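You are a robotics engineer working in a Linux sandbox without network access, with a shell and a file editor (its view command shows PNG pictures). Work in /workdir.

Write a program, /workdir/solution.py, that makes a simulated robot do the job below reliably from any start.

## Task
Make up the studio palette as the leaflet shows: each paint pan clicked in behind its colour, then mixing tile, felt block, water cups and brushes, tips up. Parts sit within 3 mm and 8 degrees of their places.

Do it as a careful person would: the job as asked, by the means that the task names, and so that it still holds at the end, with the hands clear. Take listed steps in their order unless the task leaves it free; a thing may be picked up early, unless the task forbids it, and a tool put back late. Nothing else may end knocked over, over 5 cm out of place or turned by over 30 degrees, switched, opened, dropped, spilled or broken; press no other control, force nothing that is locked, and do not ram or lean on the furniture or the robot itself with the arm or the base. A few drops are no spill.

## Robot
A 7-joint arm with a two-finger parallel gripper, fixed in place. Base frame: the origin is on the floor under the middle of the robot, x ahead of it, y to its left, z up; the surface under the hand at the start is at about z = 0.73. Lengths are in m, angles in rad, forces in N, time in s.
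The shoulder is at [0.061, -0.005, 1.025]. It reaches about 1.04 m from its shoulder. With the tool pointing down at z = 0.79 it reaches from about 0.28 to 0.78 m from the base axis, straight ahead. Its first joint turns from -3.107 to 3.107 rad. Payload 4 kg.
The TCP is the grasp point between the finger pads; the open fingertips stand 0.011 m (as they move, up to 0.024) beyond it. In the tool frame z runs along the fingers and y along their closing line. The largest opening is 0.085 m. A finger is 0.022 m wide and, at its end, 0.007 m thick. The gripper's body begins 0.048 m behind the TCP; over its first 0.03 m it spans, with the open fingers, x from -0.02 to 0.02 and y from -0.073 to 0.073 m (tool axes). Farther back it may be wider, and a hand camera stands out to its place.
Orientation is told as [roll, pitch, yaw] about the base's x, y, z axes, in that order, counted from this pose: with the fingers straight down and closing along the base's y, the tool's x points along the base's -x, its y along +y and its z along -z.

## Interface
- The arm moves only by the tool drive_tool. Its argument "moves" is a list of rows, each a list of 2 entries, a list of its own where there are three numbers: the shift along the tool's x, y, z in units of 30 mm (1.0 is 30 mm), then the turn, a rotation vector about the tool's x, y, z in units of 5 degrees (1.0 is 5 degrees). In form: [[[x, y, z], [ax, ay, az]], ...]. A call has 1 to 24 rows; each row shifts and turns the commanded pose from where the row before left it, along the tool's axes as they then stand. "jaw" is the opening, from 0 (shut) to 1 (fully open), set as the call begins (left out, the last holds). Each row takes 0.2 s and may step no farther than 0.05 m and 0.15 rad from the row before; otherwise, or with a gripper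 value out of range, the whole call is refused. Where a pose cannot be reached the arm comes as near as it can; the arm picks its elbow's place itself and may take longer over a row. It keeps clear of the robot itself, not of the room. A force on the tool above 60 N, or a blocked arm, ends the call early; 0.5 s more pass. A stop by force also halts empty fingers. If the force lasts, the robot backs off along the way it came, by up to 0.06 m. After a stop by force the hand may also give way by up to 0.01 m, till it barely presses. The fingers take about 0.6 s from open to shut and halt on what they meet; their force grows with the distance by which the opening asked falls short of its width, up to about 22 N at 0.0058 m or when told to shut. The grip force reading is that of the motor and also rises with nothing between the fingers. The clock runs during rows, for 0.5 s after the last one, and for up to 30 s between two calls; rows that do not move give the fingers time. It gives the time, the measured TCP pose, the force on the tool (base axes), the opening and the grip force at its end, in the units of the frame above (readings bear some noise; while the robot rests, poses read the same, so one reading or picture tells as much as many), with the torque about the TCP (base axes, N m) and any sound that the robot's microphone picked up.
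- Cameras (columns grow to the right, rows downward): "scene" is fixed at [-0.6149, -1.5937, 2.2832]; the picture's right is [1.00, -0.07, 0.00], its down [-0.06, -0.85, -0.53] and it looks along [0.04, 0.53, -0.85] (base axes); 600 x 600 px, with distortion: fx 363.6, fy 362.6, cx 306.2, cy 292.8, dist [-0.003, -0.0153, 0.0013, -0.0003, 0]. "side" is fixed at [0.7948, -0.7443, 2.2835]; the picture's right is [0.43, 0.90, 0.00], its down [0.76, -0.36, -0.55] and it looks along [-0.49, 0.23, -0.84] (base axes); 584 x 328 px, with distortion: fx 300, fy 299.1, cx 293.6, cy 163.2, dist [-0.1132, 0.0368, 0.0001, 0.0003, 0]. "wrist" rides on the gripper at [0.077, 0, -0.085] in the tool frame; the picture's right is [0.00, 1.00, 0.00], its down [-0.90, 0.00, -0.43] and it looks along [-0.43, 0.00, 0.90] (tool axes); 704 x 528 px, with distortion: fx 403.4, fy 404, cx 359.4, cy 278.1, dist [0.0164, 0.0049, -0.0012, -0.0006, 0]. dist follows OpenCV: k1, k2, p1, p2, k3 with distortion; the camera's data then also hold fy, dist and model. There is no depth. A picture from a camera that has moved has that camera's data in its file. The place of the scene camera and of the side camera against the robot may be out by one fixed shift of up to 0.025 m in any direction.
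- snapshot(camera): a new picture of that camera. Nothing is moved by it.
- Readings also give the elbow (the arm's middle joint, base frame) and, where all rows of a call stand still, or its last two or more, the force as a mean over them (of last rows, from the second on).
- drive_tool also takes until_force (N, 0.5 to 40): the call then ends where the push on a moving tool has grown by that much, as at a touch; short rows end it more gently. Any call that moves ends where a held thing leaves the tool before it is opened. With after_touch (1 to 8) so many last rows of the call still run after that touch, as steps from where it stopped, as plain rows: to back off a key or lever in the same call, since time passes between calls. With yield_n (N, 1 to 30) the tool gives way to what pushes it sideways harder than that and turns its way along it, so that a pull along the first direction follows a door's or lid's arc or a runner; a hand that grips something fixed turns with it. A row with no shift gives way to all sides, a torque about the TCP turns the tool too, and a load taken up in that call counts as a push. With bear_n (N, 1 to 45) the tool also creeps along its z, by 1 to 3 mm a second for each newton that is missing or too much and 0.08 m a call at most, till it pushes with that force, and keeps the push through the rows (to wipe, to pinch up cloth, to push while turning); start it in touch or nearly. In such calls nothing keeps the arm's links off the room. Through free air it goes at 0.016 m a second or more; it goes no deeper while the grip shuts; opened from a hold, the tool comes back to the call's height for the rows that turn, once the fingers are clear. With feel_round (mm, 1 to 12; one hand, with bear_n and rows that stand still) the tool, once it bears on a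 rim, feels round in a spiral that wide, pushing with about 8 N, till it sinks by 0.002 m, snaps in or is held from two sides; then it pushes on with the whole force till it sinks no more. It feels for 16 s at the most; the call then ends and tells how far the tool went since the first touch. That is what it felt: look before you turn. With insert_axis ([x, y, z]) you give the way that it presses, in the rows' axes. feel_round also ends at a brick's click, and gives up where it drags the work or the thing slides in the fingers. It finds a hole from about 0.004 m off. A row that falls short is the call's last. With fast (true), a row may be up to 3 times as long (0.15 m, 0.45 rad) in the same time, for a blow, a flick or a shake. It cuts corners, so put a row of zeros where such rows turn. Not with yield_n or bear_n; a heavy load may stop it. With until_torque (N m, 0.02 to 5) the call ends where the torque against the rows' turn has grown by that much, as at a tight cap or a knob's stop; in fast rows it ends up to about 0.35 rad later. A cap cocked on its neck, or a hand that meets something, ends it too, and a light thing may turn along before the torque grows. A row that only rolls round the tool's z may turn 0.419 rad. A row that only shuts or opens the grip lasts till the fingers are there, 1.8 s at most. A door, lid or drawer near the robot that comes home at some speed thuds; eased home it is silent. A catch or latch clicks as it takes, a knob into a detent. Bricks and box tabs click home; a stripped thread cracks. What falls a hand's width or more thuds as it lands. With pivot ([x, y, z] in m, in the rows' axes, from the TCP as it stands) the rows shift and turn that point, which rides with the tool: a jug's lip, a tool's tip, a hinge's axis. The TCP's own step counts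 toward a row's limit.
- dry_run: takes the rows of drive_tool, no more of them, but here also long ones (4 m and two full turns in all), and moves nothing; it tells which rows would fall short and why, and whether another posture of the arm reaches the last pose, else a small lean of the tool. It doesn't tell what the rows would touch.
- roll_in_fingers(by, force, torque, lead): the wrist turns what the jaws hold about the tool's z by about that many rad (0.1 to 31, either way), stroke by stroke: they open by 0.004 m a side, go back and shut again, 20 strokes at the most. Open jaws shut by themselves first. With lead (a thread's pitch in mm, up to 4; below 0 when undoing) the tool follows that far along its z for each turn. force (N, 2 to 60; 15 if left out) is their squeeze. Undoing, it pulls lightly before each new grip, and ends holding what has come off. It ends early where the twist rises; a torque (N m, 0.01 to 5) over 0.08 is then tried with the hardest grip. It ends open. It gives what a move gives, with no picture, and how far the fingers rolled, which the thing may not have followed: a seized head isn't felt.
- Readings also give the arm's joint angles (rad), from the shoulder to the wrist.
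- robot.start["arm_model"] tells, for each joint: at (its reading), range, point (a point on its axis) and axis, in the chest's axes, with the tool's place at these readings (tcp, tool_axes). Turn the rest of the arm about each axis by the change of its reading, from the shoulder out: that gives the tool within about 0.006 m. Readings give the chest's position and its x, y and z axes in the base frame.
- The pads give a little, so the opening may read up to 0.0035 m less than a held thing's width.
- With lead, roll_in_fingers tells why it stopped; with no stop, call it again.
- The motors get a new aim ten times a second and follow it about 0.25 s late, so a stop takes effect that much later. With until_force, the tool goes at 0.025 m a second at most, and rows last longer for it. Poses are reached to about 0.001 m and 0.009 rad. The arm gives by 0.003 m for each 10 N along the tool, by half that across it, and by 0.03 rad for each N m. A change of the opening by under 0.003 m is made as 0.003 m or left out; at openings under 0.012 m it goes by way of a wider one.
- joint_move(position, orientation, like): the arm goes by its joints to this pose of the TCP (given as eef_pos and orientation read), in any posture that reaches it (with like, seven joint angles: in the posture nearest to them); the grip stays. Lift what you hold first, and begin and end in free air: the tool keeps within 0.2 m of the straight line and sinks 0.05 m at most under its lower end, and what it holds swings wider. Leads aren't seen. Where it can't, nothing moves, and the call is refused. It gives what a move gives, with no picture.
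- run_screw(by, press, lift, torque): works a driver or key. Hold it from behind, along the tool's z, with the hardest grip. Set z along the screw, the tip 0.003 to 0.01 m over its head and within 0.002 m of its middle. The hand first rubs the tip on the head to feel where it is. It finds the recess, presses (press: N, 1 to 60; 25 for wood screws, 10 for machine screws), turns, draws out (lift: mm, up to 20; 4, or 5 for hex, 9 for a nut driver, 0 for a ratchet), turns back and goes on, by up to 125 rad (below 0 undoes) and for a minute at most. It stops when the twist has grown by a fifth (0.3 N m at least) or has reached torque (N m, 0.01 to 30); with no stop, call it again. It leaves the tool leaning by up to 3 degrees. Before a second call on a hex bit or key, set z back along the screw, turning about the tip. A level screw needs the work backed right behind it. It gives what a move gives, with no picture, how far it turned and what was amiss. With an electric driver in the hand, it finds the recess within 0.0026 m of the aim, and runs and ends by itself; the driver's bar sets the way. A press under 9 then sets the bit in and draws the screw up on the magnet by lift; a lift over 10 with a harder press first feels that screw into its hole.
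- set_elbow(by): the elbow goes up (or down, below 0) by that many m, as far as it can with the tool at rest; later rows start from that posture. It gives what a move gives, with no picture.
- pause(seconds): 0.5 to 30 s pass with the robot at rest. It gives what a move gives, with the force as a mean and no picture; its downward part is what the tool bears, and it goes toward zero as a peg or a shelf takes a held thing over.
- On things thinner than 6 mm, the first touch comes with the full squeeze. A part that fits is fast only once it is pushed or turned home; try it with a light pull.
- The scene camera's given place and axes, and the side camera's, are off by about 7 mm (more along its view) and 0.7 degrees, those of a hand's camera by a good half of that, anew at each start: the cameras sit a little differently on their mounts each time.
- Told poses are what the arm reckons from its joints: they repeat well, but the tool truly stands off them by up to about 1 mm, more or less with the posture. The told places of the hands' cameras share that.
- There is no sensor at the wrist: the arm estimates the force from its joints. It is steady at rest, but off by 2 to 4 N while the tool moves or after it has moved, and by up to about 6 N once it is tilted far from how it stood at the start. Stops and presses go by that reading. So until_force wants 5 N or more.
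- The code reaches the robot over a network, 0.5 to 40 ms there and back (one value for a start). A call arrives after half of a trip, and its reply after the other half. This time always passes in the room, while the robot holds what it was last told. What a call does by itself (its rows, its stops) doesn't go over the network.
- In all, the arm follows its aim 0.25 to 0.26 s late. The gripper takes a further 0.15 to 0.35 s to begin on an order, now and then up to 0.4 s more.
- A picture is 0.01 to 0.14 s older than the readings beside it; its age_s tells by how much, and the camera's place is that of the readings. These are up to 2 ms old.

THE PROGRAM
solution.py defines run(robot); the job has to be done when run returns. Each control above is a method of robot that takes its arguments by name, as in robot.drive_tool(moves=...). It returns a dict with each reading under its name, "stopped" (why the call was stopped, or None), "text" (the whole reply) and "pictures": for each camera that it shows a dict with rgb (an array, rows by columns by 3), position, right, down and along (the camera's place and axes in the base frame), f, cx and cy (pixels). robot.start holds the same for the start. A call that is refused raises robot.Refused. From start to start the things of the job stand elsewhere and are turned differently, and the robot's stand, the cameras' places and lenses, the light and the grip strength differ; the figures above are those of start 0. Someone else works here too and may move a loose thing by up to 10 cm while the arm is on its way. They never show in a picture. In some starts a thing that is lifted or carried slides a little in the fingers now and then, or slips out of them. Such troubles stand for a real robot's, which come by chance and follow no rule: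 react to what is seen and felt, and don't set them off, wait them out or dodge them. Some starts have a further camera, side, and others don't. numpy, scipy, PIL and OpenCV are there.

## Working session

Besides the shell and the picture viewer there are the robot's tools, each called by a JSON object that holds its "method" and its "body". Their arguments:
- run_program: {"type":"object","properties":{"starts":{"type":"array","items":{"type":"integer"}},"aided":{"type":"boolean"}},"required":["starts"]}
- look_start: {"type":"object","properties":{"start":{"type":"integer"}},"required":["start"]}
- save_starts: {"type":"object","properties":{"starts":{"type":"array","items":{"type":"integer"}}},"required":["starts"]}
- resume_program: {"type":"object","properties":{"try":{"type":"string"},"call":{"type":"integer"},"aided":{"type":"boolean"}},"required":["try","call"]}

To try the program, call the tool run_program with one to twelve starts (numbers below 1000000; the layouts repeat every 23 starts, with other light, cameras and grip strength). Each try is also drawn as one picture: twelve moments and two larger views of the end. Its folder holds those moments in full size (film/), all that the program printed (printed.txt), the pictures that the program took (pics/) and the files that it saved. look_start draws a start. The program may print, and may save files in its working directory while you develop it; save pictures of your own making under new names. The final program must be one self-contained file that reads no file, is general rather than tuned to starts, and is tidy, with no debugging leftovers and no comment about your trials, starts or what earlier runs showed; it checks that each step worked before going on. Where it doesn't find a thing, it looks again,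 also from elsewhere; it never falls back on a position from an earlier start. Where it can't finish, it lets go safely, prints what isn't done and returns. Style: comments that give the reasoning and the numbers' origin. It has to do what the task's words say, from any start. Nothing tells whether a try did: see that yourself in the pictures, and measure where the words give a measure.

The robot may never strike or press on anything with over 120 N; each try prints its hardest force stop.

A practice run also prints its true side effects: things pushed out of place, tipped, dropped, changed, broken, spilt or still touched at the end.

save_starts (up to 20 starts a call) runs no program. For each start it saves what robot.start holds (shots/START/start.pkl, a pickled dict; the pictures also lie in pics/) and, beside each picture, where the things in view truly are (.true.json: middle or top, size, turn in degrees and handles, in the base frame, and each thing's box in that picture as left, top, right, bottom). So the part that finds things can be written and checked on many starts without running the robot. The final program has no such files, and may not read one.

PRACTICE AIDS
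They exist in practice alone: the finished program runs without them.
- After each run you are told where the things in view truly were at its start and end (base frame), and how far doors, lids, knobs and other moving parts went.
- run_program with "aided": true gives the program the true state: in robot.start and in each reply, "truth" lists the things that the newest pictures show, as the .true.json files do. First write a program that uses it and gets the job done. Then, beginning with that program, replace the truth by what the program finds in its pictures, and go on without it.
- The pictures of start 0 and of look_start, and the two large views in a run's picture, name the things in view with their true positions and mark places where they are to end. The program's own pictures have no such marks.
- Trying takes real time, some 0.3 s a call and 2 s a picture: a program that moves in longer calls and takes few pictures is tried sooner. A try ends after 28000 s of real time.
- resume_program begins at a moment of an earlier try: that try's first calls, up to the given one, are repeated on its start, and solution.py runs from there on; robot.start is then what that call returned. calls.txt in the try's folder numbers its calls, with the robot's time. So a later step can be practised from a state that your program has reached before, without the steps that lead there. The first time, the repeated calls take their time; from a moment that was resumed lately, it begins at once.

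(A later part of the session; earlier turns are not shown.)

```bash
cd /workdir && cat src/d_view* src/e_find* src/f_arm*
```

```text
# ---------------------------------------------------------------------------
# Seeing

class View:
    """One picture of the wrist camera. `mount` corrects the camera's told pose."""

    def __init__(self, picture, mount, tool, opening):
        self.rgb = picture["rgb"].astype(np.float32)
        self.focal = np.array([picture["f"], picture.get("fy", picture["f"])])
        self.centre = np.array([picture["cx"], picture["cy"]])
        self.distortion = picture.get("dist", np.zeros(5))
        axes = np.stack([picture["right"], picture["down"], picture["along"]], axis=1)
        self.told = pose(picture["position"], Rotation.from_matrix(axes).as_rotvec())
        self.camera = self.told @ mount
        self.tool = tool
        # Every paint, the woods and the desk lack at least one primary, so the weakest channel
        # sets white things off from all of them. Red less green does that for the brushes.
        self.whiteness = self.rgb.min(axis=2)
        self.layers = np.dstack([self.whiteness, self.rgb[..., 0] - self.rgb[..., 1]])
        # The area is 1 where the picture is 3 pixels clear of its border and of the fingers.
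        self.area = np.pad(np.ones_like(self.whiteness)[4:-4, 4:-4], 4)
        self.area = self.behind(put(tool, box_corners(*box)) for box in finger_boxes(opening)).area

    def behind(self, bodies):
        """The same view less what these bodies (sets of corners) hide."""
        view = copy.copy(self)
        view.area = self.area.copy()
        for corners in bodies:
            hull = cv2.convexHull(np.clip(self.project(corners), -3000, 3000).astype(np.int32))
            cv2.fillConvexPoly(view.area, hull, 0)
            cv2.polylines(view.area, [hull], True, 0, thickness=7)
        return view

    def project(self, points):
        seen = put(inv(self.camera), points)
        x, y = np.moveaxis(seen[..., :2] / np.maximum(seen[..., 2:], 5 * MM), -1, 0)
        k1, k2, p1, p2, k3 = self.distortion
        r2 = np.minimum(x * x + y * y, 4.0)
        gain = 1 + r2 * (k1 + r2 * (k2 + r2 * k3))
        bent = [x * gain + 2 * p1 * x * y + p2 * (r2 + 2 * x * x),
                y * gain + 2 * p2 * x * y + p1 * (r2 + 2 * y * y)]
        return np.stack(bent, axis=-1) * self.focal + self.centre

    def point_at(self, pixel, z):
        """Where a pixel's ray meets the height z (the slight distortion is left out)."""
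        ray = self.camera[:3, :3] @ np.r_[(pixel - self.centre) / self.focal, 1]
        return self.camera[:3, 3] + ray * (z - self.camera[2, 3]) / min(ray[2], -0.05)

    def eye_in(self, frame):
        return put(inv(frame), self.camera[:3, 3])

    @staticmethod
    def sample(image, pixels, border=cv2.BORDER_REPLICATE):
        return cv2.remap(image, pixels.astype(np.float32), None, cv2.INTER_LINEAR, borderMode=border)

    def shows(self, points):
        pixels = np.clip(self.project(points), 0, np.array(self.area.shape[::-1]) - 1).round().astype(int)
        return self.area[pixels[:, 1], pixels[:, 0]] > 0

    def colour(self, frame, size):
        """The median colour of a rectangle about a pose's origin, or None if most of it is hidden."""
        grid = itertools.product(*(np.linspace(-side / 2, side / 2, 9) for side in size), [0])
        points = put(frame, list(grid))
        points = points[self.shows(points)]
        if len(points) < 40:
            return None
        return np.median(self.sample(self.rgb, self.project(points)[None])[0], axis=0)

    def find_edges(self, frame, outline, reach):
        """Looks `reach` pixels to both sides of each sample of an outline for its edge."""
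        whole = outline(self.eye_in(frame))
        rows = whole[self.shows(put(frame, whole[:, PLACE]))]
        if not len(rows):
            return Edges(self, rows[:, PLACE], rows[:, :2], rows[:, :2], np.zeros(0, bool), len(whole))
        pixels, along, inward = (self.project(put(frame, rows[:, PLACE] + 0.1 * MM * way))
                                 for way in (0, rows[:, ALONG], rows[:, INWARD]))
        along = unit(along - pixels)
        normals = along[:, ::-1] * [-1, 1]
        normals *= np.sign(np.sum(normals * (inward - pixels), axis=1))[:, None]

        # Four parallel scans are averaged against the grain; slopes are in levels per pixel.
        offsets = np.arange(-reach - 2.5, reach + 2.6, 0.5)
        scans = [pixels[:, None] + offsets[:, None] * normals[:, None] + beside * along[:, None]
                 for beside in (-1.5, -0.5, 0.5, 1.5)]
        profiles = np.mean([np.dstack([self.sample(self.layers, scan), self.sample(self.rgb, scan)])
                            for scan in scans], axis=0)
        slopes = 2 * gaussian_filter1d(profiles, 1.5, axis=1, order=1)
        kinds = [slopes[..., 0], -slopes[..., 0], slopes[..., 1], norm(slopes[..., 2:], axis=2) / 1.7]
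        strength = np.choose(rows[:, CONTRAST].astype(int)[:, None], kinds)[:, 4:-4]
        offsets = offsets[5:-5]

        before, here, after = strength[:, :-2], strength[:, 1:-1], strength[:, 2:]
        peaks = (here >= before) & (here > after) & (here > 2.5)
        merit = peaks * np.sqrt(np.abs(here)) * np.exp(-0.5 * (offsets / reach) ** 2)
        best = np.arange(len(rows)), merit.argmax(axis=1)
        bend = np.minimum(before[best] - 2 * here[best] + after[best], -1e-6)
        found = offsets[best[1]] + 0.25 * (before[best] - after[best]) / bend
        edges = pixels + found[:, None] * normals
        return Edges(self, rows[:, PLACE], normals, edges, peaks[best], len(whole))


@dataclass
class Edges:
    view: View
    places: np.ndarray      # the outline's samples that are in view
    normals: np.ndarray     # their normals in the picture
    pixels: np.ndarray      # where the edges lie
    found: np.ndarray       # for which samples there is one
    total: int              # the number of all samples

    def misses(self, frame):
        pixels = self.view.project(put(frame, self.places))
        return np.sum((pixels - self.pixels) * self.normals, axis=1)


@dataclass
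class Fit:
    frame: np.ndarray
    agreement: float    # share of the outline in view that lies within a pixel of an edge
    in_view: float      # share of the outline that is in view


def fit_outline(outline, guess, doubt, *views, reach=6.0):
    """Fits a pose so that outline(eye) lies on the edges in the views. `doubt` holds six standard
    deviations of the guess, along and about its axes."""
    def misses(trial):
        return np.concatenate([edges.misses(nudged(guess, trial)) for edges in seen])

    step = np.zeros(6)
    for span in np.maximum(np.round(2 * reach * 0.65 ** np.arange(6)) / 2, 2.0):
        seen = [view.find_edges(nudged(guess, step), outline, span) for view in views]
        found = np.concatenate([edges.found for edges in seen])
        if found.sum() < 6:
            return Fit(guess, 0.0, 0.0)
        slopes = np.stack([misses(step + change) - misses(step) for change in 1e-5 * np.eye(6)], 1) / 1e-5
        for _ in range(4):
            # Edges are good to 0.3 pixel, but neighbours err alike, so each counts as 0.7.
            miss = misses(step)
            weighted = slopes.T * found / (1 + (miss / (0.3 * span)) ** 2) / 0.7 ** 2
            step = step - np.linalg.solve(weighted @ slopes + np.diag(doubt ** -2.0),
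                                          weighted @ miss + step / doubt ** 2)
    agreement = np.mean(found / (1 + misses(step) ** 4))
    return Fit(nudged(guess, step), agreement, len(found) / sum(edges.total for edges in seen))


def best_of(fits):
    return max(fits, key=lambda fit: fit.agreement)


def peaks_of(scores, spacing):
    """The (row, column) of each peak that stands out of the noise, the highest first."""
    peaks = np.argwhere((scores == maximum_filter(scores, spacing)) & (scores > 0.12))
    return sorted(map(tuple, peaks), key=lambda peak: -scores[peak])


def search_plane(view, rows, z, yaws, cell, count):
    """Rough poses at which a flat pattern of BRIGHT and DARK edges shows at the height z. The
    picture is redrawn as a map of that plane, and its slopes, all cut to about the same strength,
    are correlated with the pattern at each yaw."""
    height, width = view.whiteness.shape
    spread = np.array([view.point_at(corner, z) for corner in box_corners((0, 0), (width, height))])
    below = view.camera[:2, 3]
    low = np.maximum(spread.min(axis=0)[:2], below - 0.3)
    high = np.minimum(spread.max(axis=0)[:2], below + 0.3)
    x, y = np.meshgrid(np.arange(low[0], high[0], cell), np.arange(low[1], high[1], cell))
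    pixels = view.project(np.dstack([x, y, np.full_like(x, z)]))
    chart = cv2.GaussianBlur(np.log(view.sample(view.whiteness, pixels) + 20), (0, 0), 0.8)
    slopes = np.array(np.gradient(chart))[::-1]
    slopes *= view.sample(view.area, pixels, cv2.BORDER_CONSTANT)
    slopes /= norm(slopes, axis=0) + 0.03

    half = int(norm(rows[:, :2], axis=1).max() / cell) + 3
    sign = np.where(rows[:, CONTRAST] == DARK, -1, 1) / len(rows)
    best, best_yaw = np.zeros(chart.shape), np.zeros(chart.shape)
    for yaw in yaws:
        turn = level_pose((0, 0, 0), yaw)
        column, row = (np.round(put(turn, rows[:, PLACE])[:, :2] / cell).astype(int) + half).T
        score = 0
        for slope, inward in zip(slopes, put(turn, rows[:, INWARD]).T):
            kernel = np.zeros((2 * half + 1,) * 2, np.float32)
            np.add.at(kernel, (row, column), sign * inward)
            score = score + cv2.filter2D(slope, -1, kernel, borderType=cv2.BORDER_CONSTANT)
        best_yaw[score > best] = yaw
        best = np.maximum(best, score)
    return [(level_pose((x[peak], y[peak], z), best_yaw[peak]), best[peak])
            for peak in peaks_of(best, int(12 * MM / cell))[:count]]


# ---------------------------------------------------------------------------
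# Finding things in pictures

FALLEN = 30 * DEG   # a part that is tilted by more does not stand on its foot


def doubts(sideways, height, tilt, yaw):
    """Standard deviations for fit_outline, from millimetres and degrees."""
    return np.array([sideways * MM, sideways * MM, height * MM, tilt * DEG, tilt * DEG, yaw * DEG])


def red_streaks(view):
    """The pixels at both ends of each oblong red patch."""
    smooth = cv2.GaussianBlur(view.rgb, (0, 0), 1.0) + 15
    red = smooth[..., 0] > 1.57 * smooth[..., 1]
    _, labels, stats, _ = cv2.connectedComponentsWithStats(red.astype(np.uint8))
    for label in 1 + np.flatnonzero(stats[1:, cv2.CC_STAT_AREA] > 100):
        pixels = np.argwhere(labels == label)[:, ::-1].astype(float)
        middle = pixels.mean(axis=0)
        _, spread, (axis, _) = np.linalg.svd(pixels - middle, full_matrices=False)
        if spread[0] > 1.3 * spread[1]:
            yield middle + np.outer(np.percentile((pixels - middle) @ axis, (0.3, 99.7)), axis)


def search_face(view, face, z, size, count):
    """Searches for a part's upper face at turns so close that its ends are 1.25 mm off at most."""
    yaws = [0.0] if face is CUP_RIM else np.arange(-np.pi / 2, np.pi / 2, 2.5 * MM / max(size[:2]))
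    return search_plane(view, face, z, yaws, 1 * MM if max(size[:2]) < 42 * MM else 2 * MM, count)


def upright_guesses(view, kind, floor):
    """Rough poses, with their search scores, of parts that stand at about this height."""
    if kind is not BRUSH:
        tops = search_face(view, kind.face, floor + kind.size[2], kind.size, 24 if kind is PAN else 5)
        return [(at_height(top, floor), score) for top, score in tops]
    # A brush points away from the spot under the camera, so its streak ends outward at the ferrule.
    ferrules = [max((view.point_at(end, floor + FERRULE) for end in ends),
                    key=lambda point: norm(point - view.camera[:3, 3])) for ends in red_streaks(view)]
    return [(level_pose(ferrule - UP * FERRULE), 0.0) for ferrule in ferrules]


def lying_brushes(view, floor):
    for ends in red_streaks(view):
        points = [view.point_at(end, floor + BRUSH.size[0] / 2) for end in ends]
        for foot, ferrule in (points, points[::-1]):
            yield level_pose(foot, bearing_of(ferrule - foot)) @ pose(turn=(0, np.pi / 2, 0))


def lying_cups(view, floor):
    """A cup comes to rest at any tilt, so each white patch of its size is tried at many."""
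    level = np.log(view.whiteness + 20)
    patches = (cv2.GaussianBlur(level, (0, 0), 16) - cv2.GaussianBlur(level, (0, 0), 40)) * view.area
    turns = [toward(bearing * DEG) * tilt * DEG for bearing in range(0, 360, 45) for tilt in (35, 75, 115)]
    for row, column in peaks_of(patches, 40)[:2]:
        middle = view.point_at(np.array([column, row]), floor + CUP.size[2] / 2)
        for turn in turns + [(np.pi, 0, 0)]:
            yield pose(middle, turn) @ pose(-CUP.middle())


def lying_blocks(view, kind, floor):
    """Tile and felt would fit as well upside down, which so short a fall does not leave them."""
    flat = (0, 2) if kind is PAN else (0,)
    for axis, quarters in (((1, 0, 0), flat), ((1, 0, 0), (1, 3)), ((0, 1, 0), (1, 3))):
        turns = [pose(turn=np.array(axis) * quarter * np.pi / 2) for quarter in quarters]
        size = np.abs(turns[0][:3, :3]) @ kind.size
        for top, _ in search_face(view, top_face(*size[:2] / MM), floor + size[2], size, 3):
            for turn in turns:
                yield top @ pose(-UP * size[2] / 2) @ turn @ pose(-kind.middle())


def lying_guesses(view, kind, floor):
    """Rough poses of parts that lie at about this height in any attitude."""
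    if kind.round:
        return (lying_brushes if kind is BRUSH else lying_cups)(view, floor)
    return lying_blocks(view, kind, floor)


def stands_free(kind, frame, taken):
    """Whether a pose is apart from the (kind, pose) pairs of the parts that are known."""
    middle = put(frame, [kind.middle()])
    return all(clearance(at, other.box(), middle) > kind.size.min() / 4 for other, at in taken)


def fit_standing(view, kind, outline, guess, floor):
    """Fits an upright part on a floor, beginning where the guess's line of sight meets that floor."""
    sight = put(guess, UP * kind.size[2] * 0.7) - view.camera[:3, 3]
    start = level_pose(guess[:3, 3] + sight * (floor - guess[2, 3]) / sight[2], yaw_of(guess))
    return fit_outline(outline, start, doubts(4, 0.3, 0.2, 4), view, reach=4)


def fit_tilted(view, kind, outline, guess):
    """Fits a part that may have a side up on a rim, or may lean in its hole, from each such pose."""
    rolls, pitches = np.outer(RECESS_DEPTH / np.maximum(kind.size[1::-1], 0.7 * kind.size[2]), (0, -1, 1))
    first, *others = (fit_outline(outline, guess @ pose(turn=(roll, pitch, 0)), doubts(2.5, 2.5, 3, 5), view)
                      for roll, pitch in itertools.product(rolls, pitches))
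    return first if first.agreement > best_of(others).agreement - 0.04 else best_of(others)


def tone(colour):
    """A colour as three numbers whose distances compare paints. Logarithms make the light's colour
    nearly a mere offset, and brightness, which varies over the desk, counts half."""
    levels = np.log(colour + 100)
    return levels - 0.5 * levels.mean()


def as_paint(swatch):
    """A paint sends back 0.7 of its matt swatch's light, and 0.05 of white as gloss (gamma 2.2)."""
    return 255 * (0.7 * (swatch / 255) ** 2.2 + 0.05) ** (1 / 2.2)


def paint_tone(view, frame):
    colour = view.colour(frame @ pose(UP * PAN.size[2]), 0.6 * PAN.size[:2])
    return None if colour is None else tone(colour)


# ---------------------------------------------------------------------------
# Moving

ARM_STIFFNESS = 10 / (3 * MM)


class Arm:
    """Drives the tool to poses. Rows add up on the robot's commanded pose, which is not told. It is
    reckoned here as `aim`, and a Kalman filter trims it by the poses measured in free air, which
    scatter about it by 0.3 mm and 3 mrad."""

    SCATTER = np.diag([0.3 * MM] * 3 + [3e-3] * 3) ** 2
    STILL = [[0, 0, 0], [0, 0, 0]]

    def __init__(self, robot):
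        self.robot = robot
        self.clicked = False
        self.read(robot.start)
        self.aim, self.aim_doubt = self.tool, self.SCATTER.copy()
        model = robot.start["arm_model"]
        shoulder, elbow, wrist = np.array(model["point"])[[1, 3, 5]]
        self.shoulder = robot.start["chest position"] + shoulder
        self.length = norm(elbow - shoulder) + norm(wrist - elbow)
        self.hand_length = norm(model["tcp"] - wrist)

    def read(self, reply):
        self.tool = pose(reply["eef_pos"], Rotation.from_euler("xyz", reply["orientation"]).as_rotvec())
        self.tool = self.tool @ hand_pose((0, 0, 0))
        self.opening = reply["grip_width"]
        self.force = norm(reply["ft_force"])
        self.stopped = reply["stopped"] or ("out of reach" if "out of reach" in reply["text"] else None)
        # A pan goes home with a snap, and comes loose with a pop.
        for sound in re.findall(r"\b(?:snap|click|pop)\b", reply["text"].partition("heard")[2]):
            self.clicked = sound != "pop"

    def take_posture(self):
        """Brings the elbow up and the last joint to the side of its end stop from which the hand
        can turn right by most of a turn; heading_of counts on that."""
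        bearing = bearing_of(self.tool[:3, 3])
        place = [0.5 * np.cos(bearing), 0.5 * np.sin(bearing), float(self.tool[2, 3])]
        self.read(self.robot.joint_move(position=place, orientation=[0.0, 0.0, bearing - 0.5],
                                        like=[bearing, 0.5, 0.0, 1.4, 0.0, 1.25, np.pi - 0.5]))
        self.aim, self.aim_doubt = self.tool, self.SCATTER.copy()

    @staticmethod
    def rows(start, goals, pace, turn):
        """Equal steps along straight ways from goal to goal."""
        rows = []
        for goal in goals:
            step = step_between(start, goal)
            count = int(np.ceil(max(norm(step[:3]) / pace, norm(step[3:]) / turn, 1e-6)))
            stops = [between(start, goal, share) for share in np.linspace(0, 1, count + 1)]
            for step in map(step_between, stops, stops[1:]):
                rows.append([(step[:3] / (30 * MM)).tolist(), (step[3:] / (5 * DEG)).tolist()])
            start = goal
        return rows

    def move(self, *goals, pace=40 * MM, rest=0, opening=None, **stops):
        """Goes through the goals at `pace` a row. Gives False if the robot stopped on the way."""
        rows = self.rows(self.aim, goals, pace, 0.13) + [self.STILL] * rest
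        if opening is not None:
            stops["jaw"] = float(np.clip(opening / (85 * MM), 0, 1))
        for first in range(0, len(rows), 24):
            self.read(self.robot.drive_tool(moves=rows[first:first + 24], **stops))
            if self.stopped:
                break
        self.follow(goals[-1] if goals else self.aim)
        return not self.stopped

    def follow(self, goal):
        """Brings the reckoned aim up to date after a move toward the goal."""
        back = inv(goal) @ self.aim
        carry = np.kron(np.eye(2), back[:3, :3])
        carry[:3, 3:] = np.cross(back[:3, 3], back[:3, :3].T).T
        self.aim_doubt = carry @ self.aim_doubt @ carry.T + 0.005 * self.SCATTER
        self.aim = goal
        miss = step_between(goal, self.tool)
        if self.stopped and "row's line" in self.stopped:
            line = np.r_[unit(back[:3, 3]), 0, 0, 0]
            self.aim = nudged(goal, line * (line @ miss))
            self.aim_doubt += np.outer(line, line) * (2 * MM) ** 2
        elif self.stopped or (self.force < 3 and norm(miss[:3]) > 3 * MM):
            self.aim, self.aim_doubt = self.tool, 25 * self.SCATTER
        elif self.force < 3:
            gain = self.aim_doubt @ inv(self.aim_doubt + self.SCATTER)
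            self.aim = nudged(goal, gain @ miss)
            self.aim_doubt -= gain @ self.aim_doubt

    def feel_round(self):
        """Bears down lightly and feels round in a small spiral until the load sinks."""
        self.read(self.robot.drive_tool(moves=[self.STILL] * 2, bear_n=9, feel_round=3,
                                        insert_axis=(-self.tool[2, :3]).tolist()))
        self.aim, self.aim_doubt = self.tool, 25 * self.SCATTER

    def ease_off(self):
        """After a touch, rises to 0.4 mm over where the tool is, so that it bears on nothing."""
        self.move(at_height(self.aim, self.tool[2, 3] + 0.4 * MM))

    def is_at(self, goal, opening):
        """Whether a move to this pose and opening would be too small to matter."""
        step = step_between(self.aim, goal)
        return (norm(step[:3]) < 2 * MM and norm(step[3:]) < 1 * DEG
                and (opening is None or abs(opening - self.opening) < 3 * MM))

    def set_opening(self, opening):
        self.move(rest=1, opening=opening)

    def stretch(self, tool):
        """How far the arm has to be straightened for a pose; 1 is all the way."""
        return norm(put(tool, (0, 0, -self.hand_length)) - self.shoulder) / self.length

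    def can_follow(self, goals):
        rows = self.rows(self.aim, goals, 1.0, np.pi)
        return "fall short" not in self.robot.dry_run(moves=rows)["text"]
```

```bash
cd /workdir && cat src/g_bench*
```

```text
# ---------------------------------------------------------------------------
# The bench: where things are, how to look at them, and how to get about without touching them

DESK = 0.73                             # as told; the palette is touched for the exact height
FLOORS = np.array([0, 4, 8]) * MM       # the desk, the pans' tray and the board of the other parts
HEADROOM = 26 * MM                      # over the palette's top; clears its holder and the brush rack
HIGH, LOW = 0.22, 0.18                  # heights of the TCP for looking; both pass over an unseen brush
SIDES = np.array([0, 80, 160]) * DEG    # turns of the hand for looking at one spot from all round
# Spots to look at, as (distance, bearing): together they cover the desk as far as the arm reaches.
LOOKOUTS = [distance * toward(bearing * DEG)[:2] for distance, bearing in (
    (0.57, 2), (0.67, 30), (0.64, -24), (0.46, -25), (0.46, 25), (0.7, 5), (0.6, 55), (0.6, -52))]


@dataclass(eq=False)
class Part:
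    kind: Kind
    name: str
    seat: np.ndarray            # its foot when it is home, in the palette's frame
    tone: np.ndarray = None     # a pan's colour, as its swatch has it
    frame: np.ndarray = None    # where it was last seen
    blocked: tuple = ()         # poses of the tool at which the fingers met something beside it
    lost: bool = True
    placed: bool = False
    clicked: bool = False

    def is_near(self, frame, distance):
        return self.frame is not None and norm(self.frame[:2, 3] - frame[:2, 3]) < distance


def kit_parts():
    """All parts in the leaflet's order. Each pocket lies right behind its swatch."""
    def part(kind, name, hole, yaw=0.0):
        return Part(kind, name, level_pose(hole - UP * kind.depth, yaw))

    def numbered(kind, holes, yaw=0.0):
        return [part(kind, f"{kind.name} {number}", hole, yaw) for number, hole in enumerate(holes, 1)]

    return (numbered(PAN, POCKETS, np.pi / 2) + [part(TILE, TILE.name, TILE_RECESS), part(FELT, FELT.name, FELT_RECESS)]
            + numbered(CUP, CUP_RECESSES) + numbered(BRUSH, BRUSH_HOLES))


class Bench:
    def __init__(self, robot):
        self.robot = robot
        self.arm = Arm(robot)
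        self.mount = np.eye(4)
        self.depth_error = 24 * MM  # by how much the camera may sit off along its view
        self.desk = DESK
        self.palette = None
        self.board = None
        self.parts = kit_parts()
        self.load = None        # the part in the hand
        self.grasp = None       # how it was taken
        self.held = None        # its pose in the tool's frame

    # -- what is where

    def frame_of(self, part):
        if part is self.load:
            return self.arm.tool @ self.held
        return self.palette @ part.seat if part.placed else part.frame

    def body_of(self, part):
        return put(self.frame_of(part), part.kind.corners())

    def others(self, part=None):
        """The parts that stand at known places, apart from this one and the one in the hand."""
        return [other for other in self.parts if not other.lost and other not in (part, self.load)]

    def plates(self):
        """The pose, size and edges of the board and of the palette, as far as they are known."""
        both = (self.board, BOARD_SIZE, BOARD_POINTS), (self.palette, PALETTE_SIZE, PALETTE_POINTS)
        return [plate for plate in both if plate[0] is not None]

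    def obstacles(self, part=None):
        """Points on all that the hand has to keep clear of."""
        clouds = [np.zeros((0, 3))] + [put(frame, points) for frame, _, points in self.plates()]
        for other in self.parts:
            if other.frame is not None and other not in (part, self.load):
                clouds.append(put(self.frame_of(other), other.kind.points()))
        return np.vstack(clouds)

    def on_palette(self, place):
        return is_over(self.palette, PALETTE_SIZE, place)

    def floor_under(self, points):
        heights = np.full(len(points), self.desk)
        for frame, size, _ in self.plates():
            heights[is_over(frame, size, points)] = frame[2, 3]
        return heights

    # -- getting about

    def is_clear(self, tool, opening, points):
        """Whether the hand and its load keep 8 mm from the points."""
        riders = [(tool, hand_boxes(opening))]
        if self.load:
            riders.append((tool @ self.held, self.load.kind.box()))
        return all(clearance(frame, boxes, points) > 8 * MM for frame, boxes in riders)

    def route(self, goal, opening):
        """The lowest clear way up, across and down to a pose; it may swing in toward the robot."""
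        start, points = self.arm.aim, self.obstacles()
        corners = corners_of(hand_boxes(opening))
        if self.load:
            corners = np.vstack([corners, put(self.held, self.load.kind.corners())])
        halfway = halfway_between(start, goal)
        inward = -unit(halfway[:3, 3] * [1, 1, 0])
        lowest = min((corners @ tool[2, :3]).min() for tool in (start, halfway, goal))
        first = max(self.desk + PALETTE_SIZE[2] + HEADROOM - lowest, start[2, 3], goal[2, 3])
        for height, swing in itertools.product(first + np.arange(12) * 15 * MM, (0, 0.05, 0.1)):
            way = [at_height(tool, height) for tool in (start, shifted(halfway, swing * inward), goal)]
            poses = [between(a, b, share) for a, b in zip(way, way[1:]) for share in np.linspace(0, 1, 12)]
            if all(self.is_clear(tool, opening, points) for tool in poses):
                break
        return way + [goal]

    def travel(self, goal, opening=None):
        """Rises first and sinks last, with a halt at both corners, which the arm would else cut."""
        arm = self.arm
        up, halfway, over, goal = self.route(goal, max(arm.opening, opening or 0))
        pace = 30 * MM if self.load else 45 * MM
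        for goals, share, jaw in (([up], 0.5, None), ([halfway, over], 1, opening), ([goal], 0.5, None)):
            if arm.is_at(goals[-1], jaw):
                continue
            arrived = arm.move(*goals, pace=share * pace, rest=1, opening=jaw)
            self.check_load()
            if not arrived:
                raise Trouble(f"the arm stopped on its way ({arm.stopped})")

    def check_load(self):
        """The pads give by up to 3.5 mm, so fingers that have shut further are empty."""
        arm, part = self.arm, self.load
        if part and (arm.opening < self.grasp.width - 4.5 * MM or "left the tool" in (arm.stopped or "")):
            part.frame, part.lost, self.load = self.frame_of(part), True, None
            raise Trouble(f"{part.name} is no longer between the fingers")

    # -- looking

    def look(self):
        picture = self.robot.snapshot(camera="wrist")["pictures"]["wrist"]
        return View(picture, self.mount, self.arm.tool, self.arm.opening)

    def look_at(self, place, height, turn=0.0):
        """A picture with the place about 15 degrees ahead of the camera, well clear of the fingers."""
        heading = bearing_of(place) - 15 * DEG - turn
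        ahead = 0.077 - np.tan(15 * DEG) * (height + 0.085)
        spot = place[:2] + ahead * toward(heading)[:2]
        spot *= np.clip(norm(spot), 0.36, 0.7) / norm(spot)
        tool = hand_pose((*spot, self.desk + height), heading)
        while not self.is_clear(tool, 70 * MM, self.obstacles()):
            tool = shifted(tool, UP * 20 * MM)
        self.travel(tool, None if self.load else 70 * MM)
        return self.look()

    def view_of(self, view, part, frame):
        """The view less the other parts that lie nearer to the camera than the part at this pose."""
        def distance(kind, at):
            return norm(view.eye_in(at) - kind.middle())

        return view.behind(self.body_of(other) for other in self.others(part)
                           if distance(other.kind, self.frame_of(other)) < distance(part.kind, frame))

    # -- the palette

    def fit_palette(self, view, guess, doubt):
        bodies = (put(guess @ part.seat, part.kind.corners()) if part.placed else self.body_of(part)
                  for part in self.parts if not part.lost)
        return fit_outline(palette_outline, guess, doubt, view.behind(bodies))

    def spot_palette(self, view):
        """The swatches repeat every 35 mm, so the search also answers one swatch to the side; the
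        fit of the whole outline tells which answer is right. A search bears 6 mm of wrong height."""
        pattern, yaws = np.vstack([STRIP_EDGES, SWATCH_EDGES]), np.arange(-180, 180, 2) * DEG
        tops = self.desk + PALETTE_SIZE[2] + np.arange(-self.depth_error, self.depth_error + MM, 12 * MM)
        fits = [self.fit_palette(view, guess, doubts(5, 5, 0.6, 3))
                for top in tops for guess, _ in search_plane(view, pattern, top, yaws, 2 * MM, 6)]
        return max(fits, key=lambda fit: fit.agreement * min(fit.in_view, 0.5), default=Fit(None, 0, 0))

    def find_palette(self):
        """Searches the desk. A palette seen from aside only counts after a look at its middle."""
        places = LOOKOUTS if self.palette is None else [self.palette[:2, 3]] + LOOKOUTS
        for place in places:
            for _ in range(3):
                fit = self.spot_palette(self.look_at(place, LOW))
                if fit.agreement < 0.45:
                    break
                if fit.agreement > 0.75 and fit.in_view > 0.55 and norm(fit.frame[:2, 3] - place) < 0.08:
                    self.set_palette(fit.frame)
                    return
                place = fit.frame[:2, 3]
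        raise Trouble("the palette is nowhere to be seen")

    def set_palette(self, frame):
        self.palette = level_pose((*frame[:2, 3], self.desk + PALETTE_SIZE[2]), yaw_of(frame))

    def track_palette(self, view):
        """The palette's pose as this very picture has it, or None if it has been moved away. A
        middling fit has to beat those one swatch to either side."""
        fit = self.fit_palette(view, self.palette, doubts(2, 1, 0.3, 0.7))
        if fit.agreement < 0.85:
            beside = [self.palette @ pose(side * POCKET_PITCH) for side in (-1, 1)]
            rivals = [self.fit_palette(view, guess, doubts(2, 1, 0.3, 0.7)).agreement for guess in beside]
            if fit.agreement < max(0.65, *rivals):
                return None
        self.set_palette(fit.frame)
        return fit.frame

    def calibrate(self):
        """Finds how the camera truly sits on the hand. The palette must stay put while the hand
        turns about over it; that leaves the height open, which one light touch settles."""
        for _ in range(4):
            self.find_palette()
            sightings = []
            for turn in SIDES[::-1]:
                view = self.look_at(self.palette[:2, 3], LOW, turn)
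                sightings.append((view, self.spot_palette(view), 0.6 * MM))
            if not self.solve_mount(sightings, self.desk + PALETTE_SIZE[2], 4 * MM):
                continue
            top, view = self.touch_palette()
            sightings.append((view, self.fit_palette(view, self.palette, doubts(3, 5, 0.6, 1)), 0.25 * MM))
            if self.solve_mount(sightings, top, 0.1 * MM):
                return
        raise Trouble("the views of the palette do not agree with each other")

    def touch_palette(self):
        """Feels the bare wood between pockets and cups; gives its height and a close picture."""
        arm, opening = self.arm, 14 * MM
        tips = put(self.palette, np.array([77, -23, 0]) * MM)
        heading = min(wrap(yaw_of(self.palette) + np.pi / 2), bearing_of(tips) - 5 * DEG)
        touching = hand_pose(tips + UP * finger_reach(opening), heading)
        self.travel(shifted(touching, UP * 30 * MM), opening)
        view = self.look()
        if arm.move(shifted(touching, -UP * 20 * MM), pace=2.2 * MM, until_force=6):
            raise Trouble("the fingers did not meet the palette")
        return arm.tool[2, 3] - finger_reach(arm.opening) + arm.force / ARM_STIFFNESS, view

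    def solve_mount(self, sightings, top, top_doubt):
        """Fits the camera's offset and the palette's pose to (view, fit, doubt) sightings. Keeps
        them and gives True if the sightings agree."""
        if any(fit.agreement < 0.6 for _, fit, _ in sightings):
            return False

        def misses(values):
            mount, palette = pose(values[:3], values[3:6]), level_pose(values[6:9], values[9])
            seen = [step_between(palette, view.told @ mount @ inv(view.camera) @ fit.frame)
                    / np.repeat([doubt, 2.5e-3], 3) for view, fit, doubt in sightings]
            # The mount is told to be off by about 4 mm, more along the view, and 0.4 degrees.
            return np.concatenate(seen + [values[:6] / [5e-3, 5e-3, 10e-3, 8e-3, 8e-3, 8e-3],
                                          [(values[8] - top) / top_doubt]])

        first = np.r_[np.zeros(6), self.palette[:3, 3], yaw_of(self.palette)]
        solved = least_squares(misses, first, x_scale=1e-3)
        if np.abs(solved.fun).max() > 6:
            return False
        self.mount, self.desk = pose(solved.x[:3], solved.x[3:6]), solved.x[8] - PALETTE_SIZE[2]
        self.palette, self.depth_error = level_pose(solved.x[6:9], solved.x[9]), 0.0
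        return True

    def palette_views(self, spot):
        """Pictures of a spot of the palette from all round, each with the palette's pose in it."""
        for turn in itertools.chain(SIDES, SIDES):
            view = self.look_at(put(self.palette, spot), HIGH, turn)
            palette = self.track_palette(view)
            if palette is None:
                self.find_palette()
            else:
                yield view, palette

    def read_swatches(self):
        pans = self.parts[:len(SWATCHES)]
        for view, palette in self.palette_views(np.mean(STRIPS, axis=0)):
            for pan, swatch in zip(pans, SWATCHES):
                colour = view.colour(palette @ pose(swatch), (18 * MM, 6 * MM))
                if pan.tone is None and colour is not None:
                    pan.tone = tone(as_paint(colour))
            if all(pan.tone is not None for pan in pans):
                return
        raise Trouble("the swatches cannot be made out")

    # -- the loose parts

    def floors_at(self, place, kind):
        """The heights at which a part may stand there: on the palette also in a recess or on a pan.
        A brush stands only in its rack or holder."""
        if self.on_palette(place):
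            steps = [0] if kind is BRUSH else [0, -RECESS_DEPTH, PAN.size[2] - RECESS_DEPTH]
            return self.palette[2, 3] + np.array(steps)
        return self.desk + (FLOORS[-1:] if kind is BRUSH else FLOORS)

    def outline_at(self, kind, frame):
        """What is sure to show of a part at this pose."""
        may_be_sunk = tilt_of(frame) < FALLEN and (kind is BRUSH or self.on_palette(frame[:3, 3]))
        return kind.sunk_outline() if may_be_sunk else kind.outline

    def taken(self):
        return [(part.kind, self.frame_of(part)) for part in self.others()]

    def sightings(self, view, kind, taken):
        """Sure fits of upright parts of a kind beside the palette; they are added to those taken."""
        rated = []
        for guess, score in upright_guesses(view, kind, self.desk + FLOORS[-1 if kind is BRUSH else 1]):
            if score + 1 > kind.sure and not self.on_palette(guess[:3, 3]):
                floors = [guess[2, 3]] if kind is PAN else self.floors_at(guess[:3, 3], kind)
                fit = best_of(fit_standing(view, kind, self.outline_at(kind, guess), guess, floor)
                              for floor in floors)
                if fit.in_view > 0.75 and score + fit.agreement > kind.sure:
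                    rated.append((score + fit.agreement, fit.frame))
        found = []
        for _, frame in sorted(rated, key=lambda entry: -entry[0]):
            if stands_free(kind, frame, taken):
                taken.append((kind, frame))
                found.append(frame)
        return found

    def survey(self, looks):
        """Takes the (place, height, turn) looks until no part is missing. The pans stand together
        and so do the rest, so the first look that shows only some of a group is followed by two
        more at that spot, from other sides."""
        lost, taken, looks = [part for part in self.parts if part.lost], self.taken(), list(looks)
        found = {kind: [] for kind in (TILE, CUP, FELT, BRUSH, PAN)}

        def missing(kind):
            return sum(part.kind is kind for part in lost) > len(found[kind])

        while looks and any(map(missing, found)):
            view = self.look_at(*looks.pop(0))
            for group in ([TILE, CUP, FELT, BRUSH], [PAN]):
                first = not any(found[kind] for kind in group)
                for kind in filter(missing, group):
                    found[kind] += [(frame, paint_tone(view, frame) if kind is PAN else None)
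                                    for frame in self.sightings(view, kind, taken)]
                frames = [frame for kind in group for frame, _ in found[kind]]
                if first and frames and any(map(missing, group)):
                    looks[:0] = [(np.mean(frames, axis=0)[:2, 3], HIGH, turn) for turn in SIDES[:2]]
        for kind, seen in found.items():
            self.identify([part for part in lost if part.kind is kind], seen)
        self.find_board()

    def may_be(self, part, colour):
        """False if the colour is plainly that of another swatch than the part's."""
        return colour is None or norm(part.tone - colour) < 1.6 * min(
            norm(pan.tone - colour) for pan in self.parts if pan.kind is PAN)

    def identify(self, parts, seen):
        """Shares out (pose, tone) sightings: by the least total difference in colour, and among
        parts that are alike by the least total way from where they were."""
        costs = np.zeros((len(parts), len(seen)))
        for (row, part), (column, (frame, colour)) in itertools.product(enumerate(parts), enumerate(seen)):
            if colour is not None:
                costs[row, column] = np.sum((part.tone - colour) ** 2)
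            elif part.frame is not None:
                costs[row, column] = norm(frame[:2, 3] - part.frame[:2, 3])
        for row, column in zip(*linear_sum_assignment(costs)):
            if self.may_be(parts[row], seen[column][1]):
                parts[row].frame, parts[row].lost = seen[column][0], False

    def find_board(self):
        """The board is known by the two brushes that stand in its rack."""
        feet = [part.frame[:3, 3] for part in self.others() if part.kind is BRUSH and not part.placed]
        if len(feet) == 2 and abs(norm(feet[0] - feet[1]) - RACK_PITCH) < 10 * MM:
            left, right = sorted(feet, key=bearing_of, reverse=True)
            self.board = level_pose((left + right) / 2, bearing_of(right - left)) @ pose(-RACK_TOP * [1, 1, 0])

    def is_likely(self, kind, frame, views):
        """An empty pocket has a pan's outline but lies deeper than a pan can, and the brush holder
        has a block's but is not white."""
        middle = put(frame, [kind.middle()])
        lowest = self.floor_under(middle)[0] + kind.size.min() / 2 - RECESS_DEPTH - 1.5 * MM
        colours = [(view.colour(pose(middle[0]), (10 * MM, 10 * MM)), view.whiteness.max()) for view in views]
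        white = any(colour is not None and colour.min() > 0.55 * most for colour, most in colours)
        return (middle[0, 2] > lowest and (white or kind not in (TILE, FELT))
                and stands_free(kind, frame, self.taken()))

    def fit_fallen(self, part, views):
        """The pose of a part, in any attitude, that fits all these pictures of one spot best."""
        kind, fits = part.kind, []
        floors = self.desk + FLOORS[1], self.palette[2, 3], self.palette[2, 3] + PAN.size[2] - RECESS_DEPTH
        for view, floor in itertools.product(views, floors):
            bodies = map(self.body_of, self.others())
            view = view.behind(body for body in bodies if body[:, 2].max() > floor + 3 * MM)
            guesses = [guess for guess, _ in upright_guesses(view, kind, floor)[:3]]
            fits += [fit_outline(self.outline_at(kind, guess), guess, doubts(6, 6, 10, 10),
                                 *(self.view_of(each, part, guess) for each in views), reach=10)
                     for guess in guesses + list(lying_guesses(view, kind, floor))]
        # Top and foot may look alike; the smaller turn from how it was last seen is the likelier.
        was_up = UP if part.frame is None else part.frame[:3, 2]
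        fits.sort(key=lambda fit: -fit.agreement * min(2 * fit.in_view, 1) - 0.06 * fit.frame[:3, 2] @ was_up)
        return next((fit for fit in fits if self.is_likely(kind, fit.frame, views)), Fit(None, 0, 0))

    def find_fallen(self, part, place):
        """Looks at a place from all round, and once more at the part if it lies off to the side."""
        for least_in_view in (0.75, 0.35):
            fit = self.fit_fallen(part, [self.look_at(place, LOW, turn) for turn in SIDES])
            if fit.agreement < 0.6:
                return
            if fit.agreement > 0.7 and fit.in_view > least_in_view:
                # The x of a round part is free, and is taken to point down.
                turn = bearing_of(-fit.frame[2]) if part.kind.round else 0
                part.frame, part.lost = fit.frame @ pose(turn=UP * turn), False
                return
            place = put(fit.frame, part.kind.middle())

    def find(self, part):
        """Looks for a lost part, and for others on the way: from all round where it was last seen,
        then all over the desk; each time for an upright part first."""
        last = self.palette[:2, 3] if part.frame is None else part.frame[:2, 3]
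        if part.frame is not None:
            if self.on_palette(part.frame[:3, 3]):
                self.find_palette()
            spot = np.mean([other.frame[:2, 3] for other in self.parts
                            if other.lost and other.is_near(part.frame, 0.22)], axis=0)
            self.survey((spot, LOW if turn else HIGH, turn) for turn in SIDES)
            if part.lost:
                self.find_fallen(part, last)
        if part.lost:
            self.survey((place, HIGH, turn) for turn in SIDES[:2] for place in LOOKOUTS[1:] + LOOKOUTS[:1])
        for place in sorted(LOOKOUTS, key=lambda place: norm(place - last))[:4]:
            if part.lost:
                self.find_fallen(part, place)
        if part.lost:
            raise Stuck(f"{part.name} is nowhere to be seen")
```

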